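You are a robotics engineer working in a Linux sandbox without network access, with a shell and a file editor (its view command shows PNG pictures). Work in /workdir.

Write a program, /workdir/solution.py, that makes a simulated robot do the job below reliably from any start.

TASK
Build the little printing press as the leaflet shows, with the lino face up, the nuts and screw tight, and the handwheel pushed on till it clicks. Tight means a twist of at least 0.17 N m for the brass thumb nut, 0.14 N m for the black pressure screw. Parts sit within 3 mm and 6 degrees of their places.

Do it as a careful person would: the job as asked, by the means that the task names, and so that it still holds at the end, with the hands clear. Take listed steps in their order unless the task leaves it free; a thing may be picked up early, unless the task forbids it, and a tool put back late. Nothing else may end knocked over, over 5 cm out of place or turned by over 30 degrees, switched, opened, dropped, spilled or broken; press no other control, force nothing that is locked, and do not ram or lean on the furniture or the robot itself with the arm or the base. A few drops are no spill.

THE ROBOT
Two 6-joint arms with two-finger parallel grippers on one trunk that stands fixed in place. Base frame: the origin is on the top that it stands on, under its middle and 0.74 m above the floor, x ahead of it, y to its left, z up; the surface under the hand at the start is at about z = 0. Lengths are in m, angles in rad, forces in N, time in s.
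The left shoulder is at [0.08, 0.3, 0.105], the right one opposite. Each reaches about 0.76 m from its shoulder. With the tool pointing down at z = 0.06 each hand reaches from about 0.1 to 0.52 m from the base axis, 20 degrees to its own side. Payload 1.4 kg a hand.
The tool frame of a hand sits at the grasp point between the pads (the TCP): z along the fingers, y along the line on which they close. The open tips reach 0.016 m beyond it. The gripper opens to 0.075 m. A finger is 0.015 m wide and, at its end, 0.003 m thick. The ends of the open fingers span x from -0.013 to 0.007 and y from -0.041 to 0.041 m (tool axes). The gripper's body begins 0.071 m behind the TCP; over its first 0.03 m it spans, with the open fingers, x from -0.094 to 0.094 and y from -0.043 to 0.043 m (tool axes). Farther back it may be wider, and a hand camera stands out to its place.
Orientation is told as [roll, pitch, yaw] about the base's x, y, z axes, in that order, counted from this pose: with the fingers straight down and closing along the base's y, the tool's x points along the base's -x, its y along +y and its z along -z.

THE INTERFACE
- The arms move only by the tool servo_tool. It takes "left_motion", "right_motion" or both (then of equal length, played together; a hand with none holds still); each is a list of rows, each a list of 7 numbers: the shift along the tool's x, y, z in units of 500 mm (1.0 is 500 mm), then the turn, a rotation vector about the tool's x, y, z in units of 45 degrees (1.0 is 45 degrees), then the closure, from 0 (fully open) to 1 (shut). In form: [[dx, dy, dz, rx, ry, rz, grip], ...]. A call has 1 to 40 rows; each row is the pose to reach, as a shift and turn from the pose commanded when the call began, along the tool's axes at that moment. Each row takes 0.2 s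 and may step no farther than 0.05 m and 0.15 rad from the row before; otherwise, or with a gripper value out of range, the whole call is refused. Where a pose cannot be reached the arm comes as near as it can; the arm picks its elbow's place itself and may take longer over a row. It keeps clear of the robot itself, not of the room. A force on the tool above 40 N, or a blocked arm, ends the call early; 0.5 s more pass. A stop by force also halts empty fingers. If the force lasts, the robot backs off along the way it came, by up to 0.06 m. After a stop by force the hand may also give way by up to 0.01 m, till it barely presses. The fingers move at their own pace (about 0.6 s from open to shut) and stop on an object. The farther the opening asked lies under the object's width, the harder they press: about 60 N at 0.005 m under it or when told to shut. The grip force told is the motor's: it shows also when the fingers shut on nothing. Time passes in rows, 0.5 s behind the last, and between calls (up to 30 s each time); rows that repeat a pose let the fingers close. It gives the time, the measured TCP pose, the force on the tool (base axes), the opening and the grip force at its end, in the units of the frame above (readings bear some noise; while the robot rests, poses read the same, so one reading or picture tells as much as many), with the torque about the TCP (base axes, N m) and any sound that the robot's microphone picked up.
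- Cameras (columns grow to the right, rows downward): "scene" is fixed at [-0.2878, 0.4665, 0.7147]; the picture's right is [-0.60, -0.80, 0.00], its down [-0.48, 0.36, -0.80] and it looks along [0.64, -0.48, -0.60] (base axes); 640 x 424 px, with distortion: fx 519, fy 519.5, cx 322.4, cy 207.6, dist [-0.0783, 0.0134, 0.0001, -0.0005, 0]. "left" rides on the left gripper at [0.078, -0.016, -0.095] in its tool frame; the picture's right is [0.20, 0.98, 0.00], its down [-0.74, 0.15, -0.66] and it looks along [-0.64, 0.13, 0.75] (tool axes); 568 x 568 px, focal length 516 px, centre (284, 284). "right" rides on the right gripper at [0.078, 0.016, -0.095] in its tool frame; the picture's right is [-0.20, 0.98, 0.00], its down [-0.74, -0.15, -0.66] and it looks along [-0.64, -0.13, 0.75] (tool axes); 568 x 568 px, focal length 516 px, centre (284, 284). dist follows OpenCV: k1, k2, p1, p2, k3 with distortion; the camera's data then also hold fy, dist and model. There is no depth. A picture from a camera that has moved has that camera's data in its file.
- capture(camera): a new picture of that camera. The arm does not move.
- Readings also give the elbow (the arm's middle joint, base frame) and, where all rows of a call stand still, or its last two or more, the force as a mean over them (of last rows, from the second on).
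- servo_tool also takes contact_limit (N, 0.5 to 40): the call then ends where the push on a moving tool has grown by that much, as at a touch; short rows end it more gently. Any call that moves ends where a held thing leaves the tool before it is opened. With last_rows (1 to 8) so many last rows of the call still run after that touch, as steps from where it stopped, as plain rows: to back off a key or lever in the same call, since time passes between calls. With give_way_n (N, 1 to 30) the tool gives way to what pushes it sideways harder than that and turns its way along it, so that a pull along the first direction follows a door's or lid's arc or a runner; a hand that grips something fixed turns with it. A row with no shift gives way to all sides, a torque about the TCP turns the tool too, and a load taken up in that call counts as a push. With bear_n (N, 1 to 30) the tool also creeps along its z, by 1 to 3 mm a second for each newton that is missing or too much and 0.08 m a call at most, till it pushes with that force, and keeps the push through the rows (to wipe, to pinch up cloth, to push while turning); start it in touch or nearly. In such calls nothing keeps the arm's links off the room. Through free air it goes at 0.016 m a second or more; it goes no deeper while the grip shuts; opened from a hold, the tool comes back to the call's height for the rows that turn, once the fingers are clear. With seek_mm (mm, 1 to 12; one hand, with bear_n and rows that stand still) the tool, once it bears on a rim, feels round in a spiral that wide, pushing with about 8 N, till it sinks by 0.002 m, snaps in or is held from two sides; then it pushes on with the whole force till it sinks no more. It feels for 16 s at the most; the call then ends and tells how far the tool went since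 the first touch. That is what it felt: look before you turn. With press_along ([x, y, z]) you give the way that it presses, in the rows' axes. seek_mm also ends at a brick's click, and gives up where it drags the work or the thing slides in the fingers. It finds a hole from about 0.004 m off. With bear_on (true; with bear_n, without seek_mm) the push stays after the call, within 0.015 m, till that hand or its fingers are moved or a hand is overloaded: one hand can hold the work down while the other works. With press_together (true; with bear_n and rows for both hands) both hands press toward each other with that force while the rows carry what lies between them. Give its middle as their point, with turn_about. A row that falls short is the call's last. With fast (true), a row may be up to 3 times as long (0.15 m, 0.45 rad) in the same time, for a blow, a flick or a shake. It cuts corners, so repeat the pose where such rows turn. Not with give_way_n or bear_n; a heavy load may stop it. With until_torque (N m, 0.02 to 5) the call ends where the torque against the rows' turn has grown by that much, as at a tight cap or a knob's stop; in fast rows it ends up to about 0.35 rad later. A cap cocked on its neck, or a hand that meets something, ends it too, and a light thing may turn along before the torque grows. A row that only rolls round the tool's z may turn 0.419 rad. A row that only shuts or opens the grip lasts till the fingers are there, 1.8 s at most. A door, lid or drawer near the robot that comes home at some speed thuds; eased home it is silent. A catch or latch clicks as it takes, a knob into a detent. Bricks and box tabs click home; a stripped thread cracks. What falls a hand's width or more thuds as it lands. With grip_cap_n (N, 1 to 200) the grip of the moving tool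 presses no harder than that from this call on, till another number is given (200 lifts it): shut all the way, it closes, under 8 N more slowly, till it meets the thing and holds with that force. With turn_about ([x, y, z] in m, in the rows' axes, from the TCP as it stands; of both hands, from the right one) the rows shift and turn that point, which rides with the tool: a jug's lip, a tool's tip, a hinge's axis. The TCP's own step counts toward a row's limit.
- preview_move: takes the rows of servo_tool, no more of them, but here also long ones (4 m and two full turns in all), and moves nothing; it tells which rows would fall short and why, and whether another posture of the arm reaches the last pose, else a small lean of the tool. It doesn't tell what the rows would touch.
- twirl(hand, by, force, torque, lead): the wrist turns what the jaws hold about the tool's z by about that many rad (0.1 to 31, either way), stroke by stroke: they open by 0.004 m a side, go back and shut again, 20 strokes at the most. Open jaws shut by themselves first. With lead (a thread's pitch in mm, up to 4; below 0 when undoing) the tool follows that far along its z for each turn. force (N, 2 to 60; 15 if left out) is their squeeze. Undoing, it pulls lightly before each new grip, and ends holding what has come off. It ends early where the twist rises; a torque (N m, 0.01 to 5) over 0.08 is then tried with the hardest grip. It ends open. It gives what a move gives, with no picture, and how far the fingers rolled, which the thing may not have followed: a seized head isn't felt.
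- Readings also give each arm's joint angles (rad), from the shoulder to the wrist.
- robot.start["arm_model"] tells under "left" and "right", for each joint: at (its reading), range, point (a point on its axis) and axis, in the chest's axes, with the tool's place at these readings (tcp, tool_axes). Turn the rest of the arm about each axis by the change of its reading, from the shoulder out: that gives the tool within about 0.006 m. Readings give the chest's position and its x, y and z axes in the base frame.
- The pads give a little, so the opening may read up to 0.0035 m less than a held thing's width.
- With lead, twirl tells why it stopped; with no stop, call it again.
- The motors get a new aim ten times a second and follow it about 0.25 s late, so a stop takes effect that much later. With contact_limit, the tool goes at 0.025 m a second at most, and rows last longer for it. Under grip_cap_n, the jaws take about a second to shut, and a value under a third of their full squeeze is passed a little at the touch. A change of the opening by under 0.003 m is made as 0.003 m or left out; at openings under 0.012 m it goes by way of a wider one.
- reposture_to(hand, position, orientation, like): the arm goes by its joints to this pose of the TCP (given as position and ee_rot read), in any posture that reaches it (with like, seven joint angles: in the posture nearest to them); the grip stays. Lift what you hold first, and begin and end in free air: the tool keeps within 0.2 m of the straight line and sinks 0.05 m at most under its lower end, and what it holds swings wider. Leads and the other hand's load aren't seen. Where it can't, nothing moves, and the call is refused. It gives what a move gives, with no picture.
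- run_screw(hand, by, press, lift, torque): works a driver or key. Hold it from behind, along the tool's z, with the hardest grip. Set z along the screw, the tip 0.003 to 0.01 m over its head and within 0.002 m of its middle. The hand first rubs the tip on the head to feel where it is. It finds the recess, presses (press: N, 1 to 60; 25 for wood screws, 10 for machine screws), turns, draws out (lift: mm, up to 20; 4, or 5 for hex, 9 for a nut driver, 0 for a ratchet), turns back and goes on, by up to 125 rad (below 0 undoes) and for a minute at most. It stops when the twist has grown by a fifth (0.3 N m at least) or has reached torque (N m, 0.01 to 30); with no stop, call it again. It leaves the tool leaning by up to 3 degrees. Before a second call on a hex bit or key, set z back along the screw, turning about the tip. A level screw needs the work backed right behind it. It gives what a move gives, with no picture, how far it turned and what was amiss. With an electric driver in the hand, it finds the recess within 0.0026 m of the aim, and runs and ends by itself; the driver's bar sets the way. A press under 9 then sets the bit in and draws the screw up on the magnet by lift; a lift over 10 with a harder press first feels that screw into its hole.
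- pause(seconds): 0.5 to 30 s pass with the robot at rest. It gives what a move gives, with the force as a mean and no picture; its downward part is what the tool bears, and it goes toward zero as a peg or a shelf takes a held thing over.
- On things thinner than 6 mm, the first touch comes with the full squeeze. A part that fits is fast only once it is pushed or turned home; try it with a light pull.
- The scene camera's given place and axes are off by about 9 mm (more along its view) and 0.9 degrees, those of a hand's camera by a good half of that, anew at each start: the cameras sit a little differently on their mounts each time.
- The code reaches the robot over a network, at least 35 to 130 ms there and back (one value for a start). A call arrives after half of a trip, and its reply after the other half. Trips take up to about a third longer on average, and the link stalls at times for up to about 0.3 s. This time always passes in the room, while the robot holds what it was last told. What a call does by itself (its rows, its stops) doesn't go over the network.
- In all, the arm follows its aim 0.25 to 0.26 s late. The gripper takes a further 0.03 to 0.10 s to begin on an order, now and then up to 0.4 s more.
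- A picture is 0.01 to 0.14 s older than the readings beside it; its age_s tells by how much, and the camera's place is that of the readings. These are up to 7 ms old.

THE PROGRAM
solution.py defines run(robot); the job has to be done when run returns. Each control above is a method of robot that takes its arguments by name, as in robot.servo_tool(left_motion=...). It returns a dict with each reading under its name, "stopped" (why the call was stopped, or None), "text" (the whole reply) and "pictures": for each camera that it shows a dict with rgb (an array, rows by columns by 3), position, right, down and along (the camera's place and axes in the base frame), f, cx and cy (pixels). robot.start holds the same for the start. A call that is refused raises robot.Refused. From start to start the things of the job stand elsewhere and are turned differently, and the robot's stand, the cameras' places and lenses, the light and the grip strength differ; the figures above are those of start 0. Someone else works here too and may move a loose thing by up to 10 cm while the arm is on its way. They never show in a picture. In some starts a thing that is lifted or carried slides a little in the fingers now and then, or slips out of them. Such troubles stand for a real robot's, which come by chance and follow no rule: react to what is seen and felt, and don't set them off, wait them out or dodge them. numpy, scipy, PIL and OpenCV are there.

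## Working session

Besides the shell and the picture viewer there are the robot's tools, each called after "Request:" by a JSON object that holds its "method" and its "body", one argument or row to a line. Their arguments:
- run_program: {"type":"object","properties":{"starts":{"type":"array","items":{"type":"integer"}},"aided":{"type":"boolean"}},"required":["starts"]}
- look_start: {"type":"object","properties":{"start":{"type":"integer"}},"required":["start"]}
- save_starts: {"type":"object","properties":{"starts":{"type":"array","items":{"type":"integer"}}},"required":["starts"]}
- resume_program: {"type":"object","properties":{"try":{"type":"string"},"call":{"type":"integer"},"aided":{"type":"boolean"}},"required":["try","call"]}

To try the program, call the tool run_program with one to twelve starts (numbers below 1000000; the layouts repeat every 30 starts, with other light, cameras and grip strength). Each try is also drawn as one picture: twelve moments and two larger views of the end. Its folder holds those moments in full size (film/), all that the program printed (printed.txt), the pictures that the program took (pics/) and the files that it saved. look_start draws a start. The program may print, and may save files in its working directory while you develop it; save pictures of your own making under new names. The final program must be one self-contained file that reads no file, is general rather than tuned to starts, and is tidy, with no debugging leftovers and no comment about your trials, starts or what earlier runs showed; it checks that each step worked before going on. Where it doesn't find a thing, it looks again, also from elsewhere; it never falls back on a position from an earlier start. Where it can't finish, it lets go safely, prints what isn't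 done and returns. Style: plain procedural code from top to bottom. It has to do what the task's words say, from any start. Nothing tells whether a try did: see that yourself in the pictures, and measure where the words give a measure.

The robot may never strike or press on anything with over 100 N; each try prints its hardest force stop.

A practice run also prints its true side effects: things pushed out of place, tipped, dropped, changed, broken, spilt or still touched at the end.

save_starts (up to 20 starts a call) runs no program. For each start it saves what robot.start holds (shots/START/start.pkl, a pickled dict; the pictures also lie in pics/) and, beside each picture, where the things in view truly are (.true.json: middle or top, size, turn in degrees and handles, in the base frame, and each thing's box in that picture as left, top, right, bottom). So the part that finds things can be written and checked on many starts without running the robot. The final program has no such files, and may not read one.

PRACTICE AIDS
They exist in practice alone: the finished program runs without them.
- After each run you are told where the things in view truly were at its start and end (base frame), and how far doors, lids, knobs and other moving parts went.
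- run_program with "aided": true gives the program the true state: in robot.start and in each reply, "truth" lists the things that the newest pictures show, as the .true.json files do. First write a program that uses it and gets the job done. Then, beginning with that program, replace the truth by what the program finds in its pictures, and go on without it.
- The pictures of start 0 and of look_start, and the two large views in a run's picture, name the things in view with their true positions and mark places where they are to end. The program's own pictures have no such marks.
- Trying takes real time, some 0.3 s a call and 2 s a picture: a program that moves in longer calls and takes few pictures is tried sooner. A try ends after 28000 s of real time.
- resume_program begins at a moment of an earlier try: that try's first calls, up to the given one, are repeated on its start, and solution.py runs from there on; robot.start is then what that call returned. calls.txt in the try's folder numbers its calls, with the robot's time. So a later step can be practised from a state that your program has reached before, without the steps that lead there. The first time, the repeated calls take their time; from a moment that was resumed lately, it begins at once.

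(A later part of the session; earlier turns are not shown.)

```bash
cd /workdir; cat src/d_arms.py src/e_motion.py
```

```text
# ---------------------------------------------------------------- the arms' kinematics
# Joints: base, shoulder, elbow, wrist pitch, wrist yaw, roll. All of this works on stacks of poses, too.

JOINTS = [0, 1, 3, 4, 5, 6]
SHOULDER, UPPER_ARM, FOREARM, WRIST = 0.02 * X, 0.264 * Z, 0.245 * X + 0.06 * Z, -0.074 * Z
TOOL_DOWN = np.diag([-1.0, 1, -1, 1])
FLANGE = moved((-0.044, 0, -0.1663)) @ TOOL_DOWN
ARM_BALLS = [(0, (0, 0, -75), 55), (0, (12, 0, -10), 52), (1, (0, 0, 60), 42), (1, (0, 0, 110), 36), (1, (0, 0, 160), 36),
             (1, (0, 0, 210), 42), (2, (0, 0, 5), 55), (2, (40, 0, 55), 48), (2, (95, 0, 60), 35), (2, (145, 0, 60), 33),
             (2, (195, 0, 60), 35), (3, (0, 0, -5), 48), (3, (68, 0, -74), 44)]
HAND_BALLS = [((-44, 0, -160), 40), ((-48, 0, -115), 42), ((-70, 26, -70), 36), ((-70, -26, -70), 36), ((-14, 26, -66), 38),
              ((-14, -26, -66), 38), ((-10, 36, -18), 24), ((-10, -36, -18), 24), ((-8, 0, -14), 30), ((0, 38, 8), 10),
              ((0, -38, 8), 10), ((35, 0, -110), 18), ((87, 0, -105), 22)]
RADII = np.array([ball[-1] for ball in ARM_BALLS + HAND_BALLS]) * MM
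POLE = np.array([[40, 0, 15, 48], [35, 0, 55, 38]] + [[40 - 0.33 * z, 0, z, 26] for z in range(90, 600, 35)]) * MM


def spin(axis, angles):
    """A stack of turns about coordinate axis 0, 1 or 2."""
    poses = np.zeros(np.shape(angles) + (4, 4)) + np.eye(4)
    i, j = (axis + 1) % 3, (axis + 2) % 3
    poses[..., i, i] = poses[..., j, j] = np.cos(angles)
    poses[..., j, i] = np.sin(angles)
    poses[..., i, j] = -poses[..., j, i]
    return poses


def links(arm, joints):
    """The poses of turret, upper arm, forearm, wrist and tool."""
    q = np.moveaxis(joints, -1, 0)
    turret = moved(arm.base) @ spin(2, q[0])
    upper = turret @ moved(SHOULDER) @ spin(1, q[1])
    fore = upper @ moved(UPPER_ARM) @ spin(1, q[2] - PI / 2)
    wrist = fore @ moved(FOREARM) @ spin(1, q[3] - PI / 2)
    return turret, upper, fore, wrist, wrist @ moved(WRIST) @ spin(0, PI / 2 - q[4]) @ spin(2, -q[5]) @ FLANGE


def solve(arm, tools):
    """The joints that give these tool poses; not a number where the arm is too short."""
    hand = tools @ invert(FLANGE)
    out = hand[..., :3, 3] - arm.base
    base = np.arctan2(out[..., 1], out[..., 0])
    hand = spin(2, -base) @ hand
    pitch = np.arctan2(hand[..., 0, 2], hand[..., 2, 2])
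    far = length(out[..., :2]) - SHOULDER[0] - WRIST[2] * np.sin(pitch)
    high = out[..., 2] - WRIST[2] * np.cos(pitch)
    upper, fore = UPPER_ARM[2], length(FOREARM)
    cosine = (far ** 2 + high ** 2 - upper ** 2 - fore ** 2) / (2 * upper * fore)
    bend = np.arccos(np.where(np.abs(cosine) < 1, cosine, np.nan))
    shoulder = np.arctan2(far, high) - np.arctan2(fore * np.sin(bend), upper + fore * np.cos(bend))
    elbow = bend + np.arctan2(FOREARM[2], FOREARM[0])
    return np.stack([base, shoulder, elbow, pitch + PI - shoulder - elbow, PI / 2 + np.arcsin(hand[..., 1, 2].clip(-1, 1)),
                     np.arctan2(-hand[..., 1, 0], hand[..., 1, 1])], axis=-1)


def joint_errors(errors, joints):
    """How far the joints truly stand from their readings: an offset each, and sag under the arm's weight."""
    q = np.moveaxis(joints, -1, 0)
    hand = 0.15 * np.sin(q[1] + q[2] + q[3])
    fore = hand + 0.25 * np.sin(q[1] + q[2] - 0.24)
    levers = np.stack([0 * hand, fore + 0.26 * np.sin(q[1]), fore, hand, 0.1 * np.cos(q[4]), 0 * hand], axis=-1)
    return errors[:6] + errors[6:12] * levers


def camera_at(arm, joints, errors=None):
    """Where the hand's camera truly is at these joint readings."""
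    errors = arm.errors if errors is None else errors
    return links(arm, joints + joint_errors(errors, joints))[-1] @ arm.lens @ untwist(errors[12:])


def tool_at(arm, joints):
    """Where the fingers truly are at these joint readings."""
    return camera_at(arm, joints) @ invert(arm.eye)


def joints_for(arm, tools):
    """The joint readings that truly bring the fingers to these poses."""
    true = solve(arm, tools @ arm.eye @ invert(arm.lens @ untwist(arm.errors[12:])))
    return true - joint_errors(arm.errors, true - joint_errors(arm.errors, true))


def balls(arm, joints):
    """The middles of the balls that stand for the arm and its hand."""
    poses = links(arm, joints + joint_errors(arm.errors, joints))
    hand = [(4, np.add(at, -0.2 * arm.side * max(at[0], 0) * Y), radius) for at, radius in HAND_BALLS]
    return np.stack([poses[link][..., :3, :3] @ np.multiply(at, MM) + poses[link][..., :3, 3]
                     for link, at, _ in ARM_BALLS + hand], axis=-2)


def ball_gap(middles, radii, others, other_radii):
    return (length(middles[..., None, :] - others[..., None, :, :]) - radii[:, None] - other_radii).min((-1, -2))


def body_gap(arm, middles):
    """The clearance of an arm's balls from its own lower links, from the pole and from the table."""
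    outer = len(ARM_BALLS) - 1
    own = ball_gap(middles[..., outer:, :], RADII[outer:], middles[..., :6, :], RADII[:6])
    pole = ball_gap(middles[..., 4:, :], RADII[4:], POLE[:, :3], POLE[:, 3])
    table = (middles[..., 6:outer + 2, 2] - RADII[6:outer + 2]).min(-1)
    return np.minimum(np.minimum(own, pole), table)


def strain(arm, joints, spare=0.03):
    """A cost for postures: it grows near the joints' ends and the body, and is infinite beyond them."""
    room = np.minimum(joints - arm.limits[:, 0], arm.limits[:, 1] - joints)
    fine = (room > spare).all(-1)
    cost = np.full(joints.shape[:-1], np.inf)
    clearance = body_gap(arm, balls(arm, joints[fine]))
    cost[fine] = np.where(clearance > 0, np.exp(-clearance.clip(0) / 0.015) + np.exp(-room[fine] / 0.1).sum(-1)
                          + 0.3 * (joints[fine][:, 4] - PI / 2) ** 2, np.inf)
    return cost


def read_pose(reading, name):
    roll, pitch, yaw = reading[name + "_ee_rot"]
    return rigid(yaw * Z, reading[name + "_position"]) @ rigid(pitch * Y) @ rigid(roll * X) @ TOOL_DOWN


def camera_pose(shot):
    return from_axes(shot["right"], shot["down"], shot["along"], shot["position"])


def make_arm(start, name):
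    model = start["arm_model"][name]
    limits = np.array(model["range"])[JOINTS]
    limits[0] = np.sort(limits[0] * model["axis"][0][2])
    limits[2, 0], limits[4] = 0.5, (0.4, PI - 0.4)
    side = 1 if name == "left" else -1
    arm = Record(name=name, side=side, limits=limits, errors=np.zeros(18), sightings=[], droop=np.zeros(6), closure=0,
                 held=None, white=None,
                 base=np.add(start["chest position"], [*model["point"][0][:2], model["point"][1][2]]),
                 lens=invert(read_pose(start, name)) @ camera_pose(start["pictures"][name]))
    arm.eye = arm.lens
    return arm


# ---------------------------------------------------------------- commanding the arms
# A joint trails its command by its friction (the play) and by its load (the droop).

world = Record()
PLAY = np.array([4, 9, 10, 8, 7, 6]) * 0.001
FULL_OPENING = 0.075


def other(arm):
    return world.arms[arm is world.arms[0]]


def take(reading):
    for arm in world.arms:
        arm.joints = solve(arm, read_pose(reading, arm.name))
        arm.opening = reading[arm.name + "_gripper_width"]
        arm.force = np.array(reading[arm.name + "_wrist_force"])
    return reading


def send(arm, aims, **options):
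    """Plays commanded postures as rows, and tells whether all of them were followed."""
    for first in range(0, len(aims), 24):
        batch = np.array(aims[first:first + 24])
        steps = [twist(pose) for pose in invert(links(arm, arm.aim)[-1]) @ links(arm, batch)[-1]]
        rows = [[*(step[:3] / 0.5).tolist(), *(step[3:] / (PI / 4)).tolist(), float(arm.closure)] for step in steps]
        reading = take(world.robot.servo_tool(**{arm.name + "_motion": rows}, **options))
        arm.aim = batch[-1]
        if reading["stopped"] or "out of reach" in reading["text"] or "would meet" in reading["text"]:
            arm.aim, arm.droop = arm.joints, np.zeros(6)
            return False
    return True


def spaced(arm, start, end, shift, turn):
    """Postures from after start to end, so that the tool steps no farther than shift and turn."""
    tools = links(arm, np.linspace(start, end, 11))[-1]
    steps = np.array([twist(invert(a) @ b) for a, b in zip(tools, tools[1:])])
    count = int(10 * max(length(steps[:, :3]).max() / shift, length(steps[:, 3:]).max() / turn)) + 1
    return list(np.linspace(start, end, count + 1)[1:])


def glide(arm, postures, free=True):
    """Follows postures with a fading tremble that frees the joints from their friction. Free air tells the droop."""
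    ways = PLAY * np.array(list(itertools.product((1, -1), repeat=6)))
    tips = links(arm, postures[-1] + np.vstack([ways, np.zeros(6)]))[-1][:, :3, 3]
    sizes = np.concatenate([np.full(len(postures), 2.0), np.linspace(2.6, 0.8, 11), [0]])
    tremble = (sizes * (-1) ** np.arange(len(sizes)))[:, None] * ways[length(tips[:-1] - tips[-1]).argmin()]
    aims = np.vstack([postures, np.tile(postures[-1], (12, 1))]) + arm.droop + tremble
    done = send(arm, spaced(arm, arm.aim, aims[0], 0.04, 0.12) + list(aims[1:]))
    if done and free:
        arm.droop = arm.droop + 0.8 * (postures[-1] - arm.joints)
    return done


def set_fingers(arm, opening, **options):
    arm.closure = np.clip(1 - opening / FULL_OPENING, 0, 1)
    send(arm, [arm.aim] * 3, **options)


# ---------------------------------------------------------------- finding a free way

def obstacles():
    return world.fixtures + [part for part in world.parts if part.state != "held"]


def hand_of(arm):
    return hand_shape(arm.side, 5 * round(arm.opening / 0.005))


def clearance(arm, joints, far=0.05):
    """For a stack of postures: how far arm, hand and load keep from everything else, and their lowest points."""
    middles = balls(arm, joints)
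    tools = tool_at(arm, joints)
    others = np.vstack([balls(other(arm), other(arm).joints), POLE[:, :3], middles[0, :1]])
    sizes = np.concatenate([RADII, POLE[:, 3], RADII[:1]])
    room = np.minimum(body_gap(arm, middles) + 0.02, ball_gap(middles, RADII, others[:len(RADII)], RADII))
    points = apply_all(tools, hand_of(arm).cloud)
    if arm.held:
        load = apply_all(tools @ invert(arm.held.grasp), arm.held.shape.cloud)
        room = np.minimum(room, ball_gap(load, np.zeros(load.shape[1]), others, sizes))
        points = np.hstack([points, load])
    lowest = points[..., 2].min(1)
    radii = np.concatenate([RADII[6:len(ARM_BALLS)], np.zeros(points.shape[1])])
    points = np.hstack([middles[:, 6:len(ARM_BALLS)], points])
    for thing in obstacles():
        local = apply(invert(thing.pose), points)
        outside = np.maximum(thing.shape.low - local, local - thing.shape.high).max(-1) - radii
        near = outside < far
        if near.any():
            outside[near] = depth(thing.shape, local[near]) - np.broadcast_to(radii, near.shape)[near]
            room = np.minimum(room, outside.min(1))
    return np.minimum(room, far), lowest


def route(arm, goal):
    """Postures that lead to the goal, clear of everything and high over the table."""
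    ends = np.array([arm.joints, goal])
    room, low = clearance(arm, ends)
    places = tool_at(arm, ends)

    def free(joints):
        away = length(tool_at(arm, joints)[:, None, :3, 3] - places[:, :3, 3])
        clear, lowest = clearance(arm, joints)
        return ((clear > np.minimum(world.margin, (room - 0.002 + 0.15 * away).min(1)))
                & (lowest > np.minimum(0.07 + world.margin, (low - 0.002 + 0.4 * away).min(1))))

    nodes = [ends - lift * np.eye(6)[1] for lift in (0.1, 0.2, 0.35, 0.5, 0.7)]
    for step in (0.03, 0.06, 0.1):
        nodes += [joints_for(arm, places @ moved(-step * Z)), joints_for(arm, moved(step * Z) @ places)]
    shares = world.chance.uniform(size=(150, 1))
    nodes.append(ends[0] + shares * (ends[1] - ends[0]) + world.chance.normal((0, -0.4, 0, 0, 0, 0), 0.35, (150, 6)))
    nodes = np.vstack(nodes)
    nodes = nodes[np.isfinite(nodes).all(1)].clip(arm.limits[:, 0] + 0.04, arm.limits[:, 1] - 0.04)
    nodes = np.vstack([ends, nodes[free(nodes)]])
    costs = length((nodes[:, None] - nodes) * [1, 1, 1, 0.7, 0.7, 0.4]) + 0.1
    checked = set()
    for _ in range(400):
        before = dijkstra(costs, indices=1, return_predecessors=True)[1]
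        if before[0] < 0:
            break
        path = [0]
        while path[-1] != 1:
            path.append(before[path[-1]])
        for leg in zip(path, path[1:]):
            if leg not in checked and not free(np.array(spaced(arm, *nodes[list(leg)], 0.012, 0.06))).all():
                costs[leg] = costs[leg[::-1]] = np.inf
                break
            checked.add(leg)
        else:
            return nodes[path[1:]]
    raise Trouble("the %s arm finds no free way" % arm.name)


def travel(arm, goal):
    aims = [arm.aim]
    for posture in route(arm, goal) + arm.droop:
        aims += spaced(arm, aims[-1], posture, 0.035, 0.12) + [posture]
    if not send(arm, aims[1:]):
        raise Trouble("the %s arm was stopped on its way" % arm.name)


def park(arm):
    """Draws an arm back to its own side."""
    rest = solve(arm, moved((0.24, 0.41 * arm.side, 0.2)) @ rigid(0.55 * arm.side * Z) @ rigid(-0.3 * Y) @ TOOL_DOWN)
    if np.abs(arm.joints - rest).max() > 0.1:
        travel(arm, rest)
```

```bash
cd /workdir; cat src/f_looking.py src/g_finding.py
```

```text
# ---------------------------------------------------------------- looking with the hand cameras

HERE = np.eye(4)
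ORIGIN = Record(pose=HERE)
BOARD_TOP = 0.006
ERROR_SPREAD = np.array([0.04] * 6 + [0.06] * 6 + [0.003, 0.003, 0.006] + [0.008] * 3)


def make_thing(shape, pose, kind=None):
    return Record(shape=shape, pose=pose, kind=kind, swell=-MM, state="loose")


def middle_of(thing):
    return apply(thing.pose, thing.shape.centre)


def scenery():
    return world.fixtures[:2] + world.parts


def anchor(thing, spread, pose=None):
    """A belief that a thing's middle is about where it is now, or at this pose. spread is in the base's axes."""
    pose = thing.pose if pose is None else pose
    place = moved(apply(pose, thing.shape.centre))
    return tie(ORIGIN, place, thing, invert(pose) @ place, spread)


def add_screens(view, arm, joints):
    """Tells a view where the robot is in its way."""
    partner = other(arm)
    view.screens = [(fingers_shape(round(arm.opening / MM)), invert(arm.eye), 0.7 * MM),
                    (hand_of(partner), invert(view.pose) @ tool_at(partner, partner.joints), 2 * MM)]
    middles = np.vstack([balls(each, at)[:len(ARM_BALLS)] for each, at in ((arm, joints), (partner, partner.joints))])
    view.balls = np.vstack([np.c_[middles, np.tile(RADII[:len(ARM_BALLS)], 2)], POLE])
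    return view


def foreseen(arm, joints):
    """The view, without its picture, that an arm would have in a posture."""
    view = Record(pose=camera_at(arm, joints), f=arm.sample.f, size=arm.sample.size, centre=arm.sample.centre)
    return add_screens(view, arm, joints)


def snap(arm):
    """Takes a picture. Its white is the colour of the grey board."""
    shot = world.robot.capture(camera=arm.name)["pictures"][arm.name]
    view = add_screens(make_view(shot, camera_at(arm, arm.joints)), arm, arm.joints)
    view.arm, view.joints = arm, arm.joints
    if world.fixtures:
        board = world.fixtures[1]
        points = box(np.arange(-160, 125, 10), np.arange(-370, 375, 10), [1.5]) * MM
        points = points[in_sight(view, board, points, screens_of(view, scenery()))]
        if len(points) > 25:
            arm.white = np.median(look_up(view.rgb, project(view, apply(invert(view.pose) @ board.pose, points))), axis=(0, 1))
    view.white = view.white if arm.white is None else arm.white
    return view


def viewpoints(arm, targets, near, far, count=4000):
    """Random postures whose camera has a target above the fingers. Gives joints, camera poses and costs."""
    ways = unit(world.chance.normal(size=(count, 3)))
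    ways[:, 2] = -np.abs(ways[:, 2])
    right = unit(np.cross(ways, world.chance.normal(size=(count, 3))))
    cameras = np.tile(HERE, (count, 1, 1))
    cameras[:, :3] = np.stack([right, np.cross(ways, right), ways, targets - ways * world.chance.uniform(near, far, (count, 1))], 2)
    cameras = cameras[(cameras[:, 2, 3] > 0.04) & (ways[:, 2] < -0.1)] @ rigid(-0.24 * X)
    joints = joints_for(arm, cameras @ invert(arm.eye))
    costs = strain(arm, joints, 0.06) + 0.15 * length(joints - arm.joints)
    return tuple(values[np.isfinite(costs)] for values in (joints, cameras, costs))


def go_to_best(arm, joints, costs, judge):
    """Goes to the cheapest posture that has room, with what judge adds to its cost."""
    ranked = []
    for k in np.argsort(costs)[:400]:
        room, lowest = clearance(arm, joints[k:k + 1])
        if room[0] > 1.2 * world.margin and lowest[0] > 0.03 + world.margin:
            ranked.append((costs[k] + judge(joints[k]), k))
            if len(ranked) == 30:
                break
    for cost, k in sorted(ranked)[:4]:
        if np.isfinite(cost):
            try:
                return travel(arm, joints[k])
            except Trouble as trouble:
                print(trouble)
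    raise Trouble("the %s arm finds no place to look from" % arm.name)


def share_in_sight(view, thing):
    whole = outline(thing.shape, apply(invert(thing.pose), view.pose[:3, 3]))[::3, :3]
    return in_sight(view, thing, whole, screens_of(view, scenery())).mean()


def look_at(arm, thing, near, far, dislike):
    """A picture of a thing. dislike rates postures by their joints and the ways from the thing to the camera."""
    joints, cameras, costs = viewpoints(arm, middle_of(thing), near, far)
    costs += dislike(joints, unit(cameras[:, :3, 3] - middle_of(thing)))
    go_to_best(arm, joints, costs, lambda posture: 5 * (1 - share_in_sight(foreseen(arm, posture), thing)))
    return snap(arm)


def shaken(shape, poses, count, spread):
    """Each pose, and count more that stray from it by about spread."""
    strays = world.chance.normal(size=(count, 6)) * spread * np.repeat([MM, PI / 180], 3)
    return np.array([moved(stray[:3]) @ turned_about(apply(pose, shape.centre), stray[3:]) @ pose
                     for pose in poses for stray in np.vstack([np.zeros(6), strays])])


def best_fit(view, thing, poses, spread):
    """Leaves a thing at the pose near these that fits a picture best. Gives its score and its share in sight."""
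    fits = []
    for _, thing.pose in slide(view, thing.shape, shaken(thing.shape, poses, 12, np.minimum(spread, 5) * 0.7), 22, 1)[:3]:
        belief = anchor(thing, spread)
        widest = np.clip(thing.shape.radius / length(middle_of(thing) - view.pose[:3, 3]) * 15, 2.5, 6)
        for _ in range(4):
            before = thing.pose
            adjust([thing], [(view, thing)], [belief], scenery(), np.geomspace(widest, 1, 8))
            if length(apply(thing.pose, thing.shape.corners) - apply(before, thing.shape.corners)).max() < 2 * MM:
                break
        score, share = fit_score(view, thing, scenery())
        fits.append((score + 0.3 * tint_score(view, thing, scenery()), score, share, thing.pose))
        if fits[-1][0] > 1.17:
            break
    _, score, share, thing.pose = max(fits, key=lambda fit: fit[0])
    return score, share


# ---------------------------------------------------------------- calibration

def find_fingers(arm, views):
    """Finds where the camera sits on the hand, from the outline of the open fingers."""
    shape = Record(**vars(fingers_shape(round(FULL_OPENING / MM))))
    keep = (shape.edges[:, 2] > -0.038) & (np.abs(shape.edges[:, 5]) + (shape.edges[:, 2] > 0.0155) > 0.3)
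    shape.edges, shape.sharp = shape.edges[keep], shape.sharp[keep]
    fingers = make_thing(shape, invert(arm.lens))
    belief = tie(ORIGIN, fingers.pose @ arm.lens, fingers, arm.lens, (4, 4, 6, 0.35, 0.35, 0.35))
    views = [Record(**{**vars(view), "pose": HERE, "screens": [], "balls": POLE[:0]}) for view in views]
    points, _, normals = edge_pixels(views[0], fingers.pose, seen_edges(views[0], fingers, []))
    shifts = box(np.arange(-12, 12.1, 0.75), np.arange(-12, 12.1, 0.75), np.arange(-15, 15.1, 1.5)) * MM
    pixels, scores = project(views[0], points + shifts[:, None]), 0
    for view in views[:3]:
        slopes = np.dstack(np.gradient(cv2.GaussianBlur(view.image.mean(2), (0, 0), 1.7))[::-1])
        scores += np.abs(np.sum(look_up(slopes, pixels) * normals, axis=2)).clip(0, 3).mean(1)
    fingers.pose = moved(shifts[scores.argmax()]) @ fingers.pose
    adjust([fingers], [(view, fingers) for view in views], [belief], [], (4, 3, 2, 2, 1.5, 1, 1, 1))
    arm.eye = invert(fingers.pose)


def place_frame(pose):
    """Puts the frame, and with it all that stands in it, at a pose."""
    change = pose @ invert(world.frame.pose)
    for thing in [world.frame] + [part for part in world.parts if part.state == "fitted"]:
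        thing.pose = change @ thing.pose


def fit_arms():
    """Fits both arms' errors and the frame's place to all sightings of the frame."""
    def misses(values):
        frame = world.frame.pose @ untwist(values[36:])
        rows = [values[:36] / np.tile(ERROR_SPREAD, 2), frame[2, :2] / 0.002, [(frame[2, 3] - BOARD_TOP) / 0.002]]
        for arm, errors in zip(world.arms, (values[:18], values[18:36])):
            if arm.sightings:
                joints, frames, weights = map(np.array, zip(*arm.sightings))
                off = frames @ invert(frame) @ camera_at(arm, joints, errors)
                off = np.c_[off[:, :3, 3], (off[:, (2, 0, 1), (1, 2, 0)] - off[:, (1, 2, 0), (2, 0, 1)]) / 2]
                rows.append(np.einsum("nij,nj->ni", weights, off).ravel())
        return np.concatenate(rows)

    start = np.concatenate([arm.errors for arm in world.arms] + [np.zeros(6)])
    values = least_squares(misses, start, loss="soft_l1", f_scale=2, x_scale=0.01, max_nfev=15).x
    world.arms[0].errors, world.arms[1].errors = values[:18], values[18:36]
    for thing in world.fixtures:
        thing.pose = thing.pose @ untwist(values[36:])


def note_sighting(view, frame):
    """Uses a picture in which the frame was found at this pose to calibrate the arm."""
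    view.pose = world.frame.pose @ invert(frame) @ view.pose
    loose = tie(ORIGIN, view.pose, view, HERE, (20, 20, 20, 5, 5, 5))
    covariance = adjust([view], [(view, world.frame)], [loose], scenery(), (1.5, 1, 1))
    covariance = 9 * covariance + np.diag([MM] * 3 + [0.004] * 3) ** 2
    view.arm.sightings.append((view.joints, invert(view.pose) @ world.frame.pose, np.linalg.inv(np.linalg.cholesky(covariance))))
    fit_arms()
    view.pose = camera_at(view.arm, view.joints)


def sight_frame(view):
    """Finds the frame near its known place in a picture, and calibrates with it."""
    frame, known = world.frame, world.frame.pose
    poses = shaken(frame.shape, [known], 40, np.repeat([10, 4], 3) / np.sqrt(1 + len(view.arm.sightings)))
    score, share = best_fit(view, frame, [pose for _, pose in slide(view, frame.shape, poses, 80)[:4]], (30, 30, 30, 6, 6, 6))
    found, frame.pose = frame.pose, known
    if score > 0.73 and share > 0.4:
        note_sighting(view, found)
    return score, share


def find_frame():
    """Looks over the table between the arms till the frame shows."""
    kind = make_kind("frame", frame_shape(), "green", [Z], [])
    for attempt in range(10):
        arm = world.arms[attempt % 2]
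        park(other(arm))
        target = np.array([0.35, 0, 0.05]) + world.chance.normal(0, (0.03, 0.1, 0)) * (attempt > 1)
        joints, cameras, costs = viewpoints(arm, target, 0.36, 0.44)
        costs += 10 * length(cameras[:, :3, 3] - (0.2, 0.2 * arm.side, 0.36))
        go_to_best(arm, joints, costs, lambda posture: 0)
        view = snap(arm)
        found = search(view, kind, BOARD_TOP, lambda place: length(place - target) < 0.35)
        world.frame = make_thing(kind.shape, HERE, kind)
        if found and best_fit(view, world.frame, [pose for _, pose in found[:8]], (30, 30, 30, 8, 8, 8))[0] > 0.73:
            pose = world.frame.pose if world.frame.pose[0, 0] > 0 else world.frame.pose @ rigid(PI * Z)
            world.fixtures = [world.frame, make_thing(board_shape(), pose), make_thing(surroundings_shape(), pose)]
            world.frame.pose = pose
            return note_sighting(view, pose)
    raise Trouble("the press frame was not found")


def calibrate(arm):
    """Looks at the frame from postures that differ as much as they can."""
    park(other(arm))
    views = [arm.sample]

    def sameness(joints, ways):
        earlier = np.array([sighting[0] for sighting in arm.sightings] + [arm.joints])
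        return 2 * np.exp(-length(joints[:, None] - earlier).min(1)) + 10 * np.maximum(0.4 - ways[:, 2], 0)

    while len(arm.sightings) < 7:
        if len(views) > 16:
            raise Trouble("the %s camera does not make out the frame" % arm.name)
        views.append(look_at(arm, world.frame, 0.33 if len(arm.sightings) < 3 else 0.25, 0.4, sameness))
        sight_frame(views[-1])
    find_fingers(arm, views)

# ---------------------------------------------------------------- finding the parts

CELLS = box(np.arange(0, 600, 20), np.arange(-620, 621, 20), [20]) * MM


def promise(places):
    """How likely a part lies at these places: most of all on the board, and between it and the robot."""
    board, surroundings = world.fixtures[1:]
    local = apply(invert(board.pose), places)
    beyond = np.maximum(np.abs(local[:, :2] - (-0.07, 0)) - (0.24, 0.41), 0)
    taken = (depth(surroundings.shape, local) < 0) | (np.abs(local[:, :2]) < (0.08, 0.05)).all(1)
    for base in [POLE[0]] + [arm.base for arm in world.arms]:
        taken |= length(places[:, :2] - base[:2]) < 0.06
    return np.exp(-length(beyond) / 0.02) * ~taken


def cells_in_sight(view):
    """The table's cells that a view shows well, with the room round them."""
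    near = (length(CELLS - view.pose[:3, 3]) < 0.45) & (unit(view.pose[:3, 3] - CELLS)[:, 2] > 0.5)
    near[near] = in_sight(view, ORIGIN, CELLS[near], screens_of(view, [world.frame]))
    return cv2.erode(near.reshape(30, -1).astype(np.uint8), np.ones((3, 3))).ravel() > 0


def survey_view():
    """A picture of as much as possible of the table that still needs a look."""
    choices = []
    for arm in world.arms:
        targets = CELLS[world.chance.choice(len(CELLS), 4000, p=world.unseen / world.unseen.sum())]
        joints, cameras, costs = viewpoints(arm, targets, 0.27, 0.36)
        pixels = project(arm.sample, apply_all(np.linalg.inv(cameras), CELLS))
        ways = cameras[:, None, :3, 3] - CELLS
        shown = (np.abs(pixels - (284, 130)) < (240, 100)).all(2) & (length(ways) < 0.43) & (unit(ways)[..., 2] > 0.55)
        choices.append((arm, joints, costs, shown @ world.unseen * (1 + 0.5 * (arm is world.looker))))
    arm, joints, costs, worth = max(choices, key=lambda choice: choice[3].max(initial=0))
    world.looker, weights = arm, world.unseen * 15 / worth.max()
    park(other(arm))
    ranks = (costs - worth * 15 / worth.max()).argsort().argsort()
    go_to_best(arm, joints, ranks * 0.002, lambda posture: -weights @ cells_in_sight(foreseen(arm, posture)))
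    view = snap(arm)
    world.unseen *= np.where(cells_in_sight(view), 0.1, 1)
    world.unseen *= 1 - 0.3 * np.exp(-(length(np.cross(unit(CELLS - view.pose[:3, 3]), view.pose[:3, 2])) / 0.4) ** 2)
    return view


def credit(view, part, score, share):
    """How much a sighting of a loose part is worth: nothing where it cannot be one."""
    lowest = apply(part.pose, part.shape.corners)[:, 2].min()
    tint = tint_score(view, part, scenery())
    if score < 0.68 or share < 0.55 or tint < 0.5 or not -0.015 < lowest < 0.03:
        return 0
    if any(gap(thing.shape, thing.pose, part.shape, part.pose) < -0.005 for thing in world.fixtures[::2]):
        return 0
    return score + 0.3 * tint + 0.15 * share + 0.06 * np.log2(part.shape.radius / 0.02)


def note_part(part):
    """Lists a newly seen part, unless something better is known in its place."""
    rivals = [rival for rival in world.parts if rival.state != "held" and (
        length(middle_of(rival) - middle_of(part)) < 0.02 or gap(rival.shape, rival.pose, part.shape, part.pose) < -0.002)]
    if all(rival.state == "loose" and rival.credit < part.credit for rival in rivals):
        world.parts = [known for known in world.parts if not any(known is rival for rival in rivals)] + [part]


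def spot_parts(view, kinds):
    """Searches a picture for parts of these kinds."""
    eye = view.pose[:3, 3]
    for kind in kinds:
        found = search(view, kind, BOARD_TOP + 0.003, lambda place: length(place - eye) < 0.5 and abs(place[1]) < 0.65)
        found, tried = [(apply(pose, kind.shape.centre), pose) for score, pose in found if score > 0.58], []
        for place, _ in found:
            if len(tried) < 4 and all(length(place - earlier) > 0.03 for earlier in tried):
                tried.append(place)
                part = make_thing(kind.shape, HERE, kind)
                known, world.parts = world.parts, [rival for rival in world.parts if rival.state != "loose"]
                fit = best_fit(view, part, [pose for near, pose in found if length(near - place) < 0.02][:3], (20, 20, 5, 8, 8, 20))
                part.credit, world.parts = credit(view, part, *fit), known
                if part.credit:
                    note_part(part)


def loose_parts(kind):
    return sorted((part for part in world.parts if part.kind is kind and part.state == "loose"), key=lambda part: -part.credit)


def survey():
    """Looks over the table till it is covered, so that no part is in the way unseen."""
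    for _ in range(24):
        if world.unseen.sum() < 0.1 * promise(CELLS).sum():
            return
        spot_parts(survey_view(), world.kinds.values())


def forget(part):
    """Takes a part off the list, and asks for a new look round the place where it was."""
    world.parts = [known for known in world.parts if known is not part]
    near = np.exp(-(length(CELLS[:, :2] - middle_of(part)[:2]) / 0.12) ** 4)
    world.unseen = np.maximum(world.unseen, 3 * near * (promise(CELLS) > 0))


def examine(view, part):
    """Fits a loose part anew on a close picture, whichever way up it lies. Tells whether it is there."""
    kind, guess = part.kind, part.pose
    height = apply(guess, kind.shape.corners)[:, 2].min()
    fits = []
    for up in kind.ups:
        poses = moved((*apply(guess, kind.shape.centre)[:2], height)) @ rest_poses(kind, [up])
        fits.append([pose for _, pose in slide(view, kind.shape, poses, 60)[:3]])
    for k, poses in enumerate(fits + [[guess]]):
        worth = credit(view, part, *best_fit(view, part, poses, (20, 20, 5, 10, 10, 20)))
        fits[k:k + 1] = [(worth + 0.1 * np.log(1 + len(seen_edges(view, part, []))) * (worth > 0), worth, part.pose)]
    _, part.credit, pose = max(fits, key=lambda fit: fit[0])
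    part.pose = pose if part.credit else guess
    return part.credit > 0


def inspect(part):
    """Takes a close look at a loose part, and another from elsewhere if it does not show."""
    place, tried = middle_of(part), [np.zeros(3)]
    arms = sorted(world.arms, key=lambda arm: abs(length(place - arm.base) - 0.3))
    for arm in (arms[0], arms[0], arms[1]):
        park(other(arm))
        try:
            view = look_at(arm, part, 0.16 + part.shape.radius, 0.22 + part.shape.radius,
                           lambda joints, ways: 8 * (ways[:, 2] - 0.8) ** 2 + 2 * (ways @ np.array(tried).T).max(1))
        except Trouble as trouble:
            print(trouble)
            continue
        tried.append(unit(view.pose[:3, 3] - place))
        if examine(view, part) and part.credit > 1.12:
            return True
        if len(tried) > 2:
            break
    return False


def find(kind):
    """A loose part of this kind, seen from close by."""
    for _ in range(40):
        candidates = loose_parts(kind)
        if not candidates:
            world.unseen = world.unseen + 0.01 * promise(CELLS)
            spot_parts(survey_view(), world.kinds.values())
        elif inspect(candidates[0]):
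            return candidates[0]
        else:
            forget(candidates[0])
    raise Trouble("no %s was found" % kind.name)
```

```bash
cd /workdir; cat src/h_planning.py src/z_run.py; cat dev/p9.py dev/spy.py dev/mk.py dev/x2.py
```

```text
# ---------------------------------------------------------------- choosing grasps
# The hand comes and goes straight from above, so a map of heights tells where it has room.

MAP_CORNER, MAP_SIZE = np.array([-0.2, -0.9]), np.array([1000, 1800])
HOVER = 0.045
REGRASP_COST = 3


def height_map(things):
    """The top of the highest thing over each square millimetre."""
    heights = np.zeros(MAP_SIZE, np.float32)
    for thing in things:
        for solid, planes in zip(thing.shape.solids, np.split(thing.shape.planes, thing.shape.first[1:])):
            corners = (apply(thing.pose, solid)[:, :2] - MAP_CORNER) / MM
            low, high = (np.clip(end, 0, MAP_SIZE).astype(int) for end in (corners.min(0), corners.max(0) + 2))
            patch = np.s_[low[0]:high[0], low[1]:high[1]]
            normals = planes[:, :3] @ thing.pose[:3, :3].T
            rise = np.where(np.abs(normals[:, 2]) < 1e-6, 1e-6, normals[:, 2])
            cells = np.moveaxis(np.mgrid[patch], 0, 2) * MM + MAP_CORNER
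            levels = (normals @ thing.pose[:3, 3] - planes[:, 3] - cells @ normals[:, :2].T) / rise
            top = levels[..., rise > 0].min(2)
            heights[patch] = np.maximum(heights[patch], top * (top > levels[..., rise < 0].max(2)))
    return heights


def widened(heights, radius):
    return cv2.dilate(heights, cv2.getStructuringElement(cv2.MORPH_ELLIPSE, (2 * radius + 1,) * 2))


def headroom(heights, points):
    """How far the lowest of some points is above the map."""
    cells = ((points[..., :2] - MAP_CORNER) / MM + 0.5).astype(int).clip(0, MAP_SIZE - 1)
    return (points[..., 2] - heights[cells[..., 0], cells[..., 1]]).min(-1)


def maps_around(part, tight, roomy):
    """Maps of all but a part, widened by the room that the hand needs and by the room that it likes."""
    heights = height_map([thing for thing in obstacles() if thing is not part])
    sink = headroom(heights, apply(part.pose, part.shape.hull_points)) if part.state == "loose" else 0
    heights += np.clip(sink, -0.006, 0.005) * (sink < 0.005)
    return widened(heights, tight), widened(heights, roomy)


def reach_costs(arm, tools, shifts):
    """The strain of the worst posture that the tools have at these shifts."""
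    costs = np.zeros(tools.shape[:-2])
    for shift in shifts:
        open_ = np.isfinite(costs)
        costs[open_] = np.maximum(costs[open_], strain(arm, joints_for(arm, moved(shift) @ tools[open_]), 0.05))
    return costs


def grasp_costs(arm, kind, grasps, pose, maps, shifts, drop=0, releasing=False):
    """For each twin and grasp on a part at a pose: a cost, and how far above the pose the hand has to stop."""
    tools = (pose @ kind.twins)[:, None] @ grasps.poses
    costs, stops = np.where(tools[..., 2, 2] < 0.2, 0.4 * (1 + tools[..., 2, 2]), np.inf), np.zeros(tools.shape[:2])
    costs[np.isfinite(costs)] += reach_costs(arm, tools[np.isfinite(costs)], shifts)
    for t, g in zip(*np.nonzero(np.isfinite(costs))):
        opening = min(grasps.widths[g] + 7, 75) if releasing else grasps.openings[g]
        points = apply(tools[t, g].astype(np.float32), hand_points(arm.side, int(grasps.widths[g]), int(opening)))
        stops[t, g] = max(0, MM - headroom(maps[0], points))
        squeeze = np.clip(2 * MM - stops[t, g] - headroom(maps[1], points), 0, 0.008)
        costs[t, g] += np.inf if stops[t, g] > drop else 80 * stops[t, g] + 150 * squeeze
    return costs, stops


def sound_grasps(kind):
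    """The grasps of a kind that keep the hand's body off the part."""
    grasps = kind.grasps
    if not hasattr(grasps, "sound"):
        grasps.sound = np.array([gap(hand_shape(1, int(width) + 7), pose, kind.shape, HERE) > 1.5 * MM
                                 for pose, width in zip(grasps.poses, grasps.widths)])
    return Record(**{name: values[grasps.sound] for name, values in vars(grasps).items()})


def turning_costs(costs):
    """For twins in a ring: the cost of starting at each to screw a part down, and how many twins it gets on."""
    ahead = np.array([np.roll(costs, k, axis=0) for k in range(13)])
    runs = np.cumprod(ahead < np.minimum(costs + 1.5, 4), axis=0)
    count = runs.sum(0) - 1
    return np.where(count > 2, np.where(runs, ahead, 0).max(0) + 12 / count.clip(1), np.inf), count


def seat_costs(arm, kind, grasps, step, maps):
    """For each twin and grasp: the cost of setting a part in, and how far above its seat it is let go."""
    way = world.frame.pose[:3, :3] @ step.way
    costs, stops = grasp_costs(arm, kind, grasps, world.frame.pose @ step.seat, maps,
                               [way * (step.gates[0] + 0.012), 0 * way], step.drop, True)
    return turning_costs(costs)[0] if step.threaded else costs, stops


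def free_spots(part, count):
    """Places on the board with room round them, spread over what the arms reach."""
    things = [thing for thing in obstacles() if thing is not part]
    taken = height_map(things) > BOARD_TOP + 0.004
    room = cv2.distanceTransform((~taken).astype(np.uint8), cv2.DIST_L2, 3) * MM
    inset = part.shape.radius / MM
    spots = apply(world.fixtures[1].pose, box(np.arange(inset - 165, 100, 10), np.arange(-300, 301, 10), [0]) * MM)
    cells = ((spots[:, :2] - MAP_CORNER) / MM).astype(int)
    space = np.minimum(room[cells[:, 0], cells[:, 1]] - part.shape.radius, length(spots[:, :2] - middle_of(world.frame)[:2]) - 0.11)
    chosen = []
    for aim in np.linspace(-0.15, 0.2, count):
        worth = space.clip(None, 0.04) - 0.15 * length(spots[:, :2] - (0.25, aim)) - (space < 0.012)
        chosen.append(spots[worth.argmax()])
    return np.unique(chosen, axis=0)


def table_costs(arm, kind, grasps, poses):
    """For each pose on the open table and each grasp: a rough cost of the best twin."""
    costs = np.full((len(poses), len(kind.twins), len(grasps.poses)), np.inf)
    corners = np.array([hand_shape(arm.side, int(opening)).corners for opening in grasps.openings])
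    for k, pose in enumerate(poses):
        tools = (pose @ kind.twins)[:, None] @ grasps.poses
        lowest = np.einsum("tgd,gnd->tgn", tools[..., 2, :3], corners).min(2) + tools[..., 2, 3]
        fine = (tools[..., 2, 2] < -0.2) & (lowest > BOARD_TOP + 1.5 * MM)
        costs[k][fine] = reach_costs(arm, tools[fine], [HOVER * Z, 0 * Z]) + 0.8 * (1 + tools[fine][:, 2, 2])
    return costs.min(1)


def table_poses(part):
    """Steady poses in which a part can be put down."""
    kind = part.kind
    ups = [up for up in kind.ups if np.abs(up).max() == 1 and (not kind.round or abs(up @ kind.axis) > 0.9 or up is kind.ups[0])]
    return np.array([moved(spot) @ pose for spot in free_spots(part, 3) for pose in rest_poses(kind, ups, 30)])


def plan(part, step):
    """The arm and grasp to take a part with, and the poses to put it down in, best first, if it cannot go straight in."""
    kind, grasps = part.kind, sound_grasps(part.kind)
    near, far = maps_around(part, 2, 9), maps_around(Record(state="held"), 2, 4)
    picks = np.array([grasp_costs(arm, kind, grasps, part.pose, near, [HOVER * Z, 0 * Z])[0] for arm in world.arms])
    picks += grasps.costs + part.doubts
    onward = seats = np.array([seat_costs(arm, kind, grasps, step, far)[0].min(0) for arm in world.arms])
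    poses = None
    if not (picks.min(1) + seats).min() < (seats + grasps.costs).min() + REGRASP_COST + 1:
        poses = table_poses(part)
        table = np.stack([table_costs(arm, kind, grasps, poses) for arm in world.arms], axis=1)
        for _ in range(3):
            values = (table + grasps.costs + onward).min((1, 2)) + REGRASP_COST
            onward = np.minimum(seats, (table + values[:, None, None]).min(0))
    totals = picks + onward[:, None]
    if not np.isfinite(totals.min()):
        raise Trouble("there is no way to take the %s to its place" % kind.name)
    a, t, g = np.unravel_index(totals.argmin(), totals.shape)
    grasp = Record(pose=kind.twins[t] @ grasps.poses[g], width=grasps.widths[g], opening=grasps.openings[g], index=(a, t, g), cost=totals.min())
    if onward[a, g] == seats[a, g]:
        return world.arms[a], grasp, []
    costs = table[:, a, g] + values
    return world.arms[a], grasp, [poses[k] for k in np.argsort(costs)[:12] if np.isfinite(costs[k])]

def begin(robot):
    world.robot, world.kinds, world.chance = robot, make_kinds(), np.random.default_rng(0)
    world.arms = [make_arm(robot.start, name) for name in ("left", "right")]
    world.fixtures, world.parts, world.margin = [], [], 0.035
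    take(robot.start)
    for arm in world.arms:
        arm.aim, arm.sample = arm.joints, make_view(robot.start["pictures"][arm.name], HERE)
        find_fingers(arm, [arm.sample])
    find_frame()
    for arm in world.arms:
        calibrate(arm)
    world.margin, world.unseen, world.looker = 0.012, promise(CELLS), None
from fake import *
G=build();globals().update(G);K=make_kinds();FR=make_kind('frame',frame_shape(),'green',[Z],[]);SUR=surroundings_shape()
for s in map(int,sys.argv[1].split(',')):
    st=pickle.load(open(f'/workdir/shots/{s}/start.pkl','rb'));world.arms=[make_arm(st,h) for h in('left','right')];take(st);F,P=true_things(s);t0=time.time()
    world.frame=make_thing(FR.shape,F,FR);world.fixtures=[world.frame,make_thing(BOARD,F),make_thing(SUR,F)];world.parts=[make_thing(K[p.kind.name].shape,p.pose,K[p.kind.name]) for p in P];o=[]
    for step in STEPS:
        k=K[step.name];p=[p for p in world.parts if p.kind is k and p.state=='loose'][0];p.doubts=0;w=''
        for it in range(4):
            try: arm,g,downs=plan(p,step)
            except Trouble: w+='NONE';break
            w+=arm.name[0].upper()
            if downs: p.pose=downs[0];continue
            one=Record(poses=g.pose[None],widths=[g.width],openings=[g.opening]);c,d=seat_costs(arm,k,one,step,maps_around(Record(state='held'),2,4));t=c[:,0].argmin();T=step.seat@k.twins[t]@g.pose
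            w+='%.0f/%.0f°/%.0f'%(g.cost,np.degrees(np.arccos(-T[2,2])),d[t,0]*1000)
            if len(sys.argv)>2: print(k.name,w,'tcp',T[:3,3]*1000,'z',T[:3,2].round(2),'x',T[:3,0].round(2),g.width)
            break
        p.state='fitted';p.pose=F@step.seat;o.append(k.name[:3]+':'+w)
    print(s,(F[:2,3]*100).round(),*o,'%.0fs'%(time.time()-t0),flush=True)
import pickle as _pk,time as _tm,traceback as _tb,os as _os
np.set_printoptions(precision=1,suppress=True,linewidth=200)
class Spy:
    def __init__(s,robot): s.r=robot;s.start=robot.start;s.Refused=robot.Refused;s.log=[];s.truth=None;s.n=0
    def __getattr__(s,name):
        def call(**kw):
            r=getattr(s.r,name)(**kw);s.n+=1;s.truth=r.get('truth',s.truth)
            s.log.append((name,kw,{k:({c:{a:(cv2.imencode('.png',b)[1] if a=='rgb' else b) for a,b in p.items()} for c,p in v.items()} if k=='pictures' else v) for k,v in r.items()}));return r
        return call
def saved(f):
    def run(robot):
        spy=Spy(robot);t0=_tm.time();c0=_tm.process_time()
        try: f(spy)
        except Exception: print(_tb.format_exc()[-600:])
        print('real %.0f s cpu %.0f s'%(_tm.time()-t0,_tm.process_time()-c0))
        if type(robot).__name__!='Fake': _pk.dump((robot.start,spy.log),open('calls.pkl','wb'))
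    return run
import sys,glob
src=''.join(open(f).read() for f in sorted(glob.glob('/workdir/src/*.py')))
for f in sys.argv[1:]: src+='\n\n'+open('/workdir/dev/'+f).read()
open('/workdir/solution.py','w').write(src)
def explore(robot):
    s0=sight_frame
    def sf(view):
        r=s0(view);print(view.arm.name[0],'%.2f %.2f'%r,end=' | ');return r
    globals()['sight_frame']=sf
    begin(robot);print('frame',twist(world.frame.pose)*1000)
    V=[]
    for k in range(22):
        v=survey_view();V.append(dict(n=robot.n,truth=robot.truth,**{a:b for a,b in vars(v).items() if a not in('arm','image','rgb','screens')},rgb=v.rgb.astype(np.uint8),hand=v.arm.name,eye=v.arm.eye));print('%.0f'%world.unseen.sum(),end=' ')
    for a in world.arms: print(a.errors*1000,twist(invert(a.lens)@a.eye)*1000)
    _pk.dump((V,world.frame.pose),open('survey.pkl','wb'))
run=saved(explore)
```

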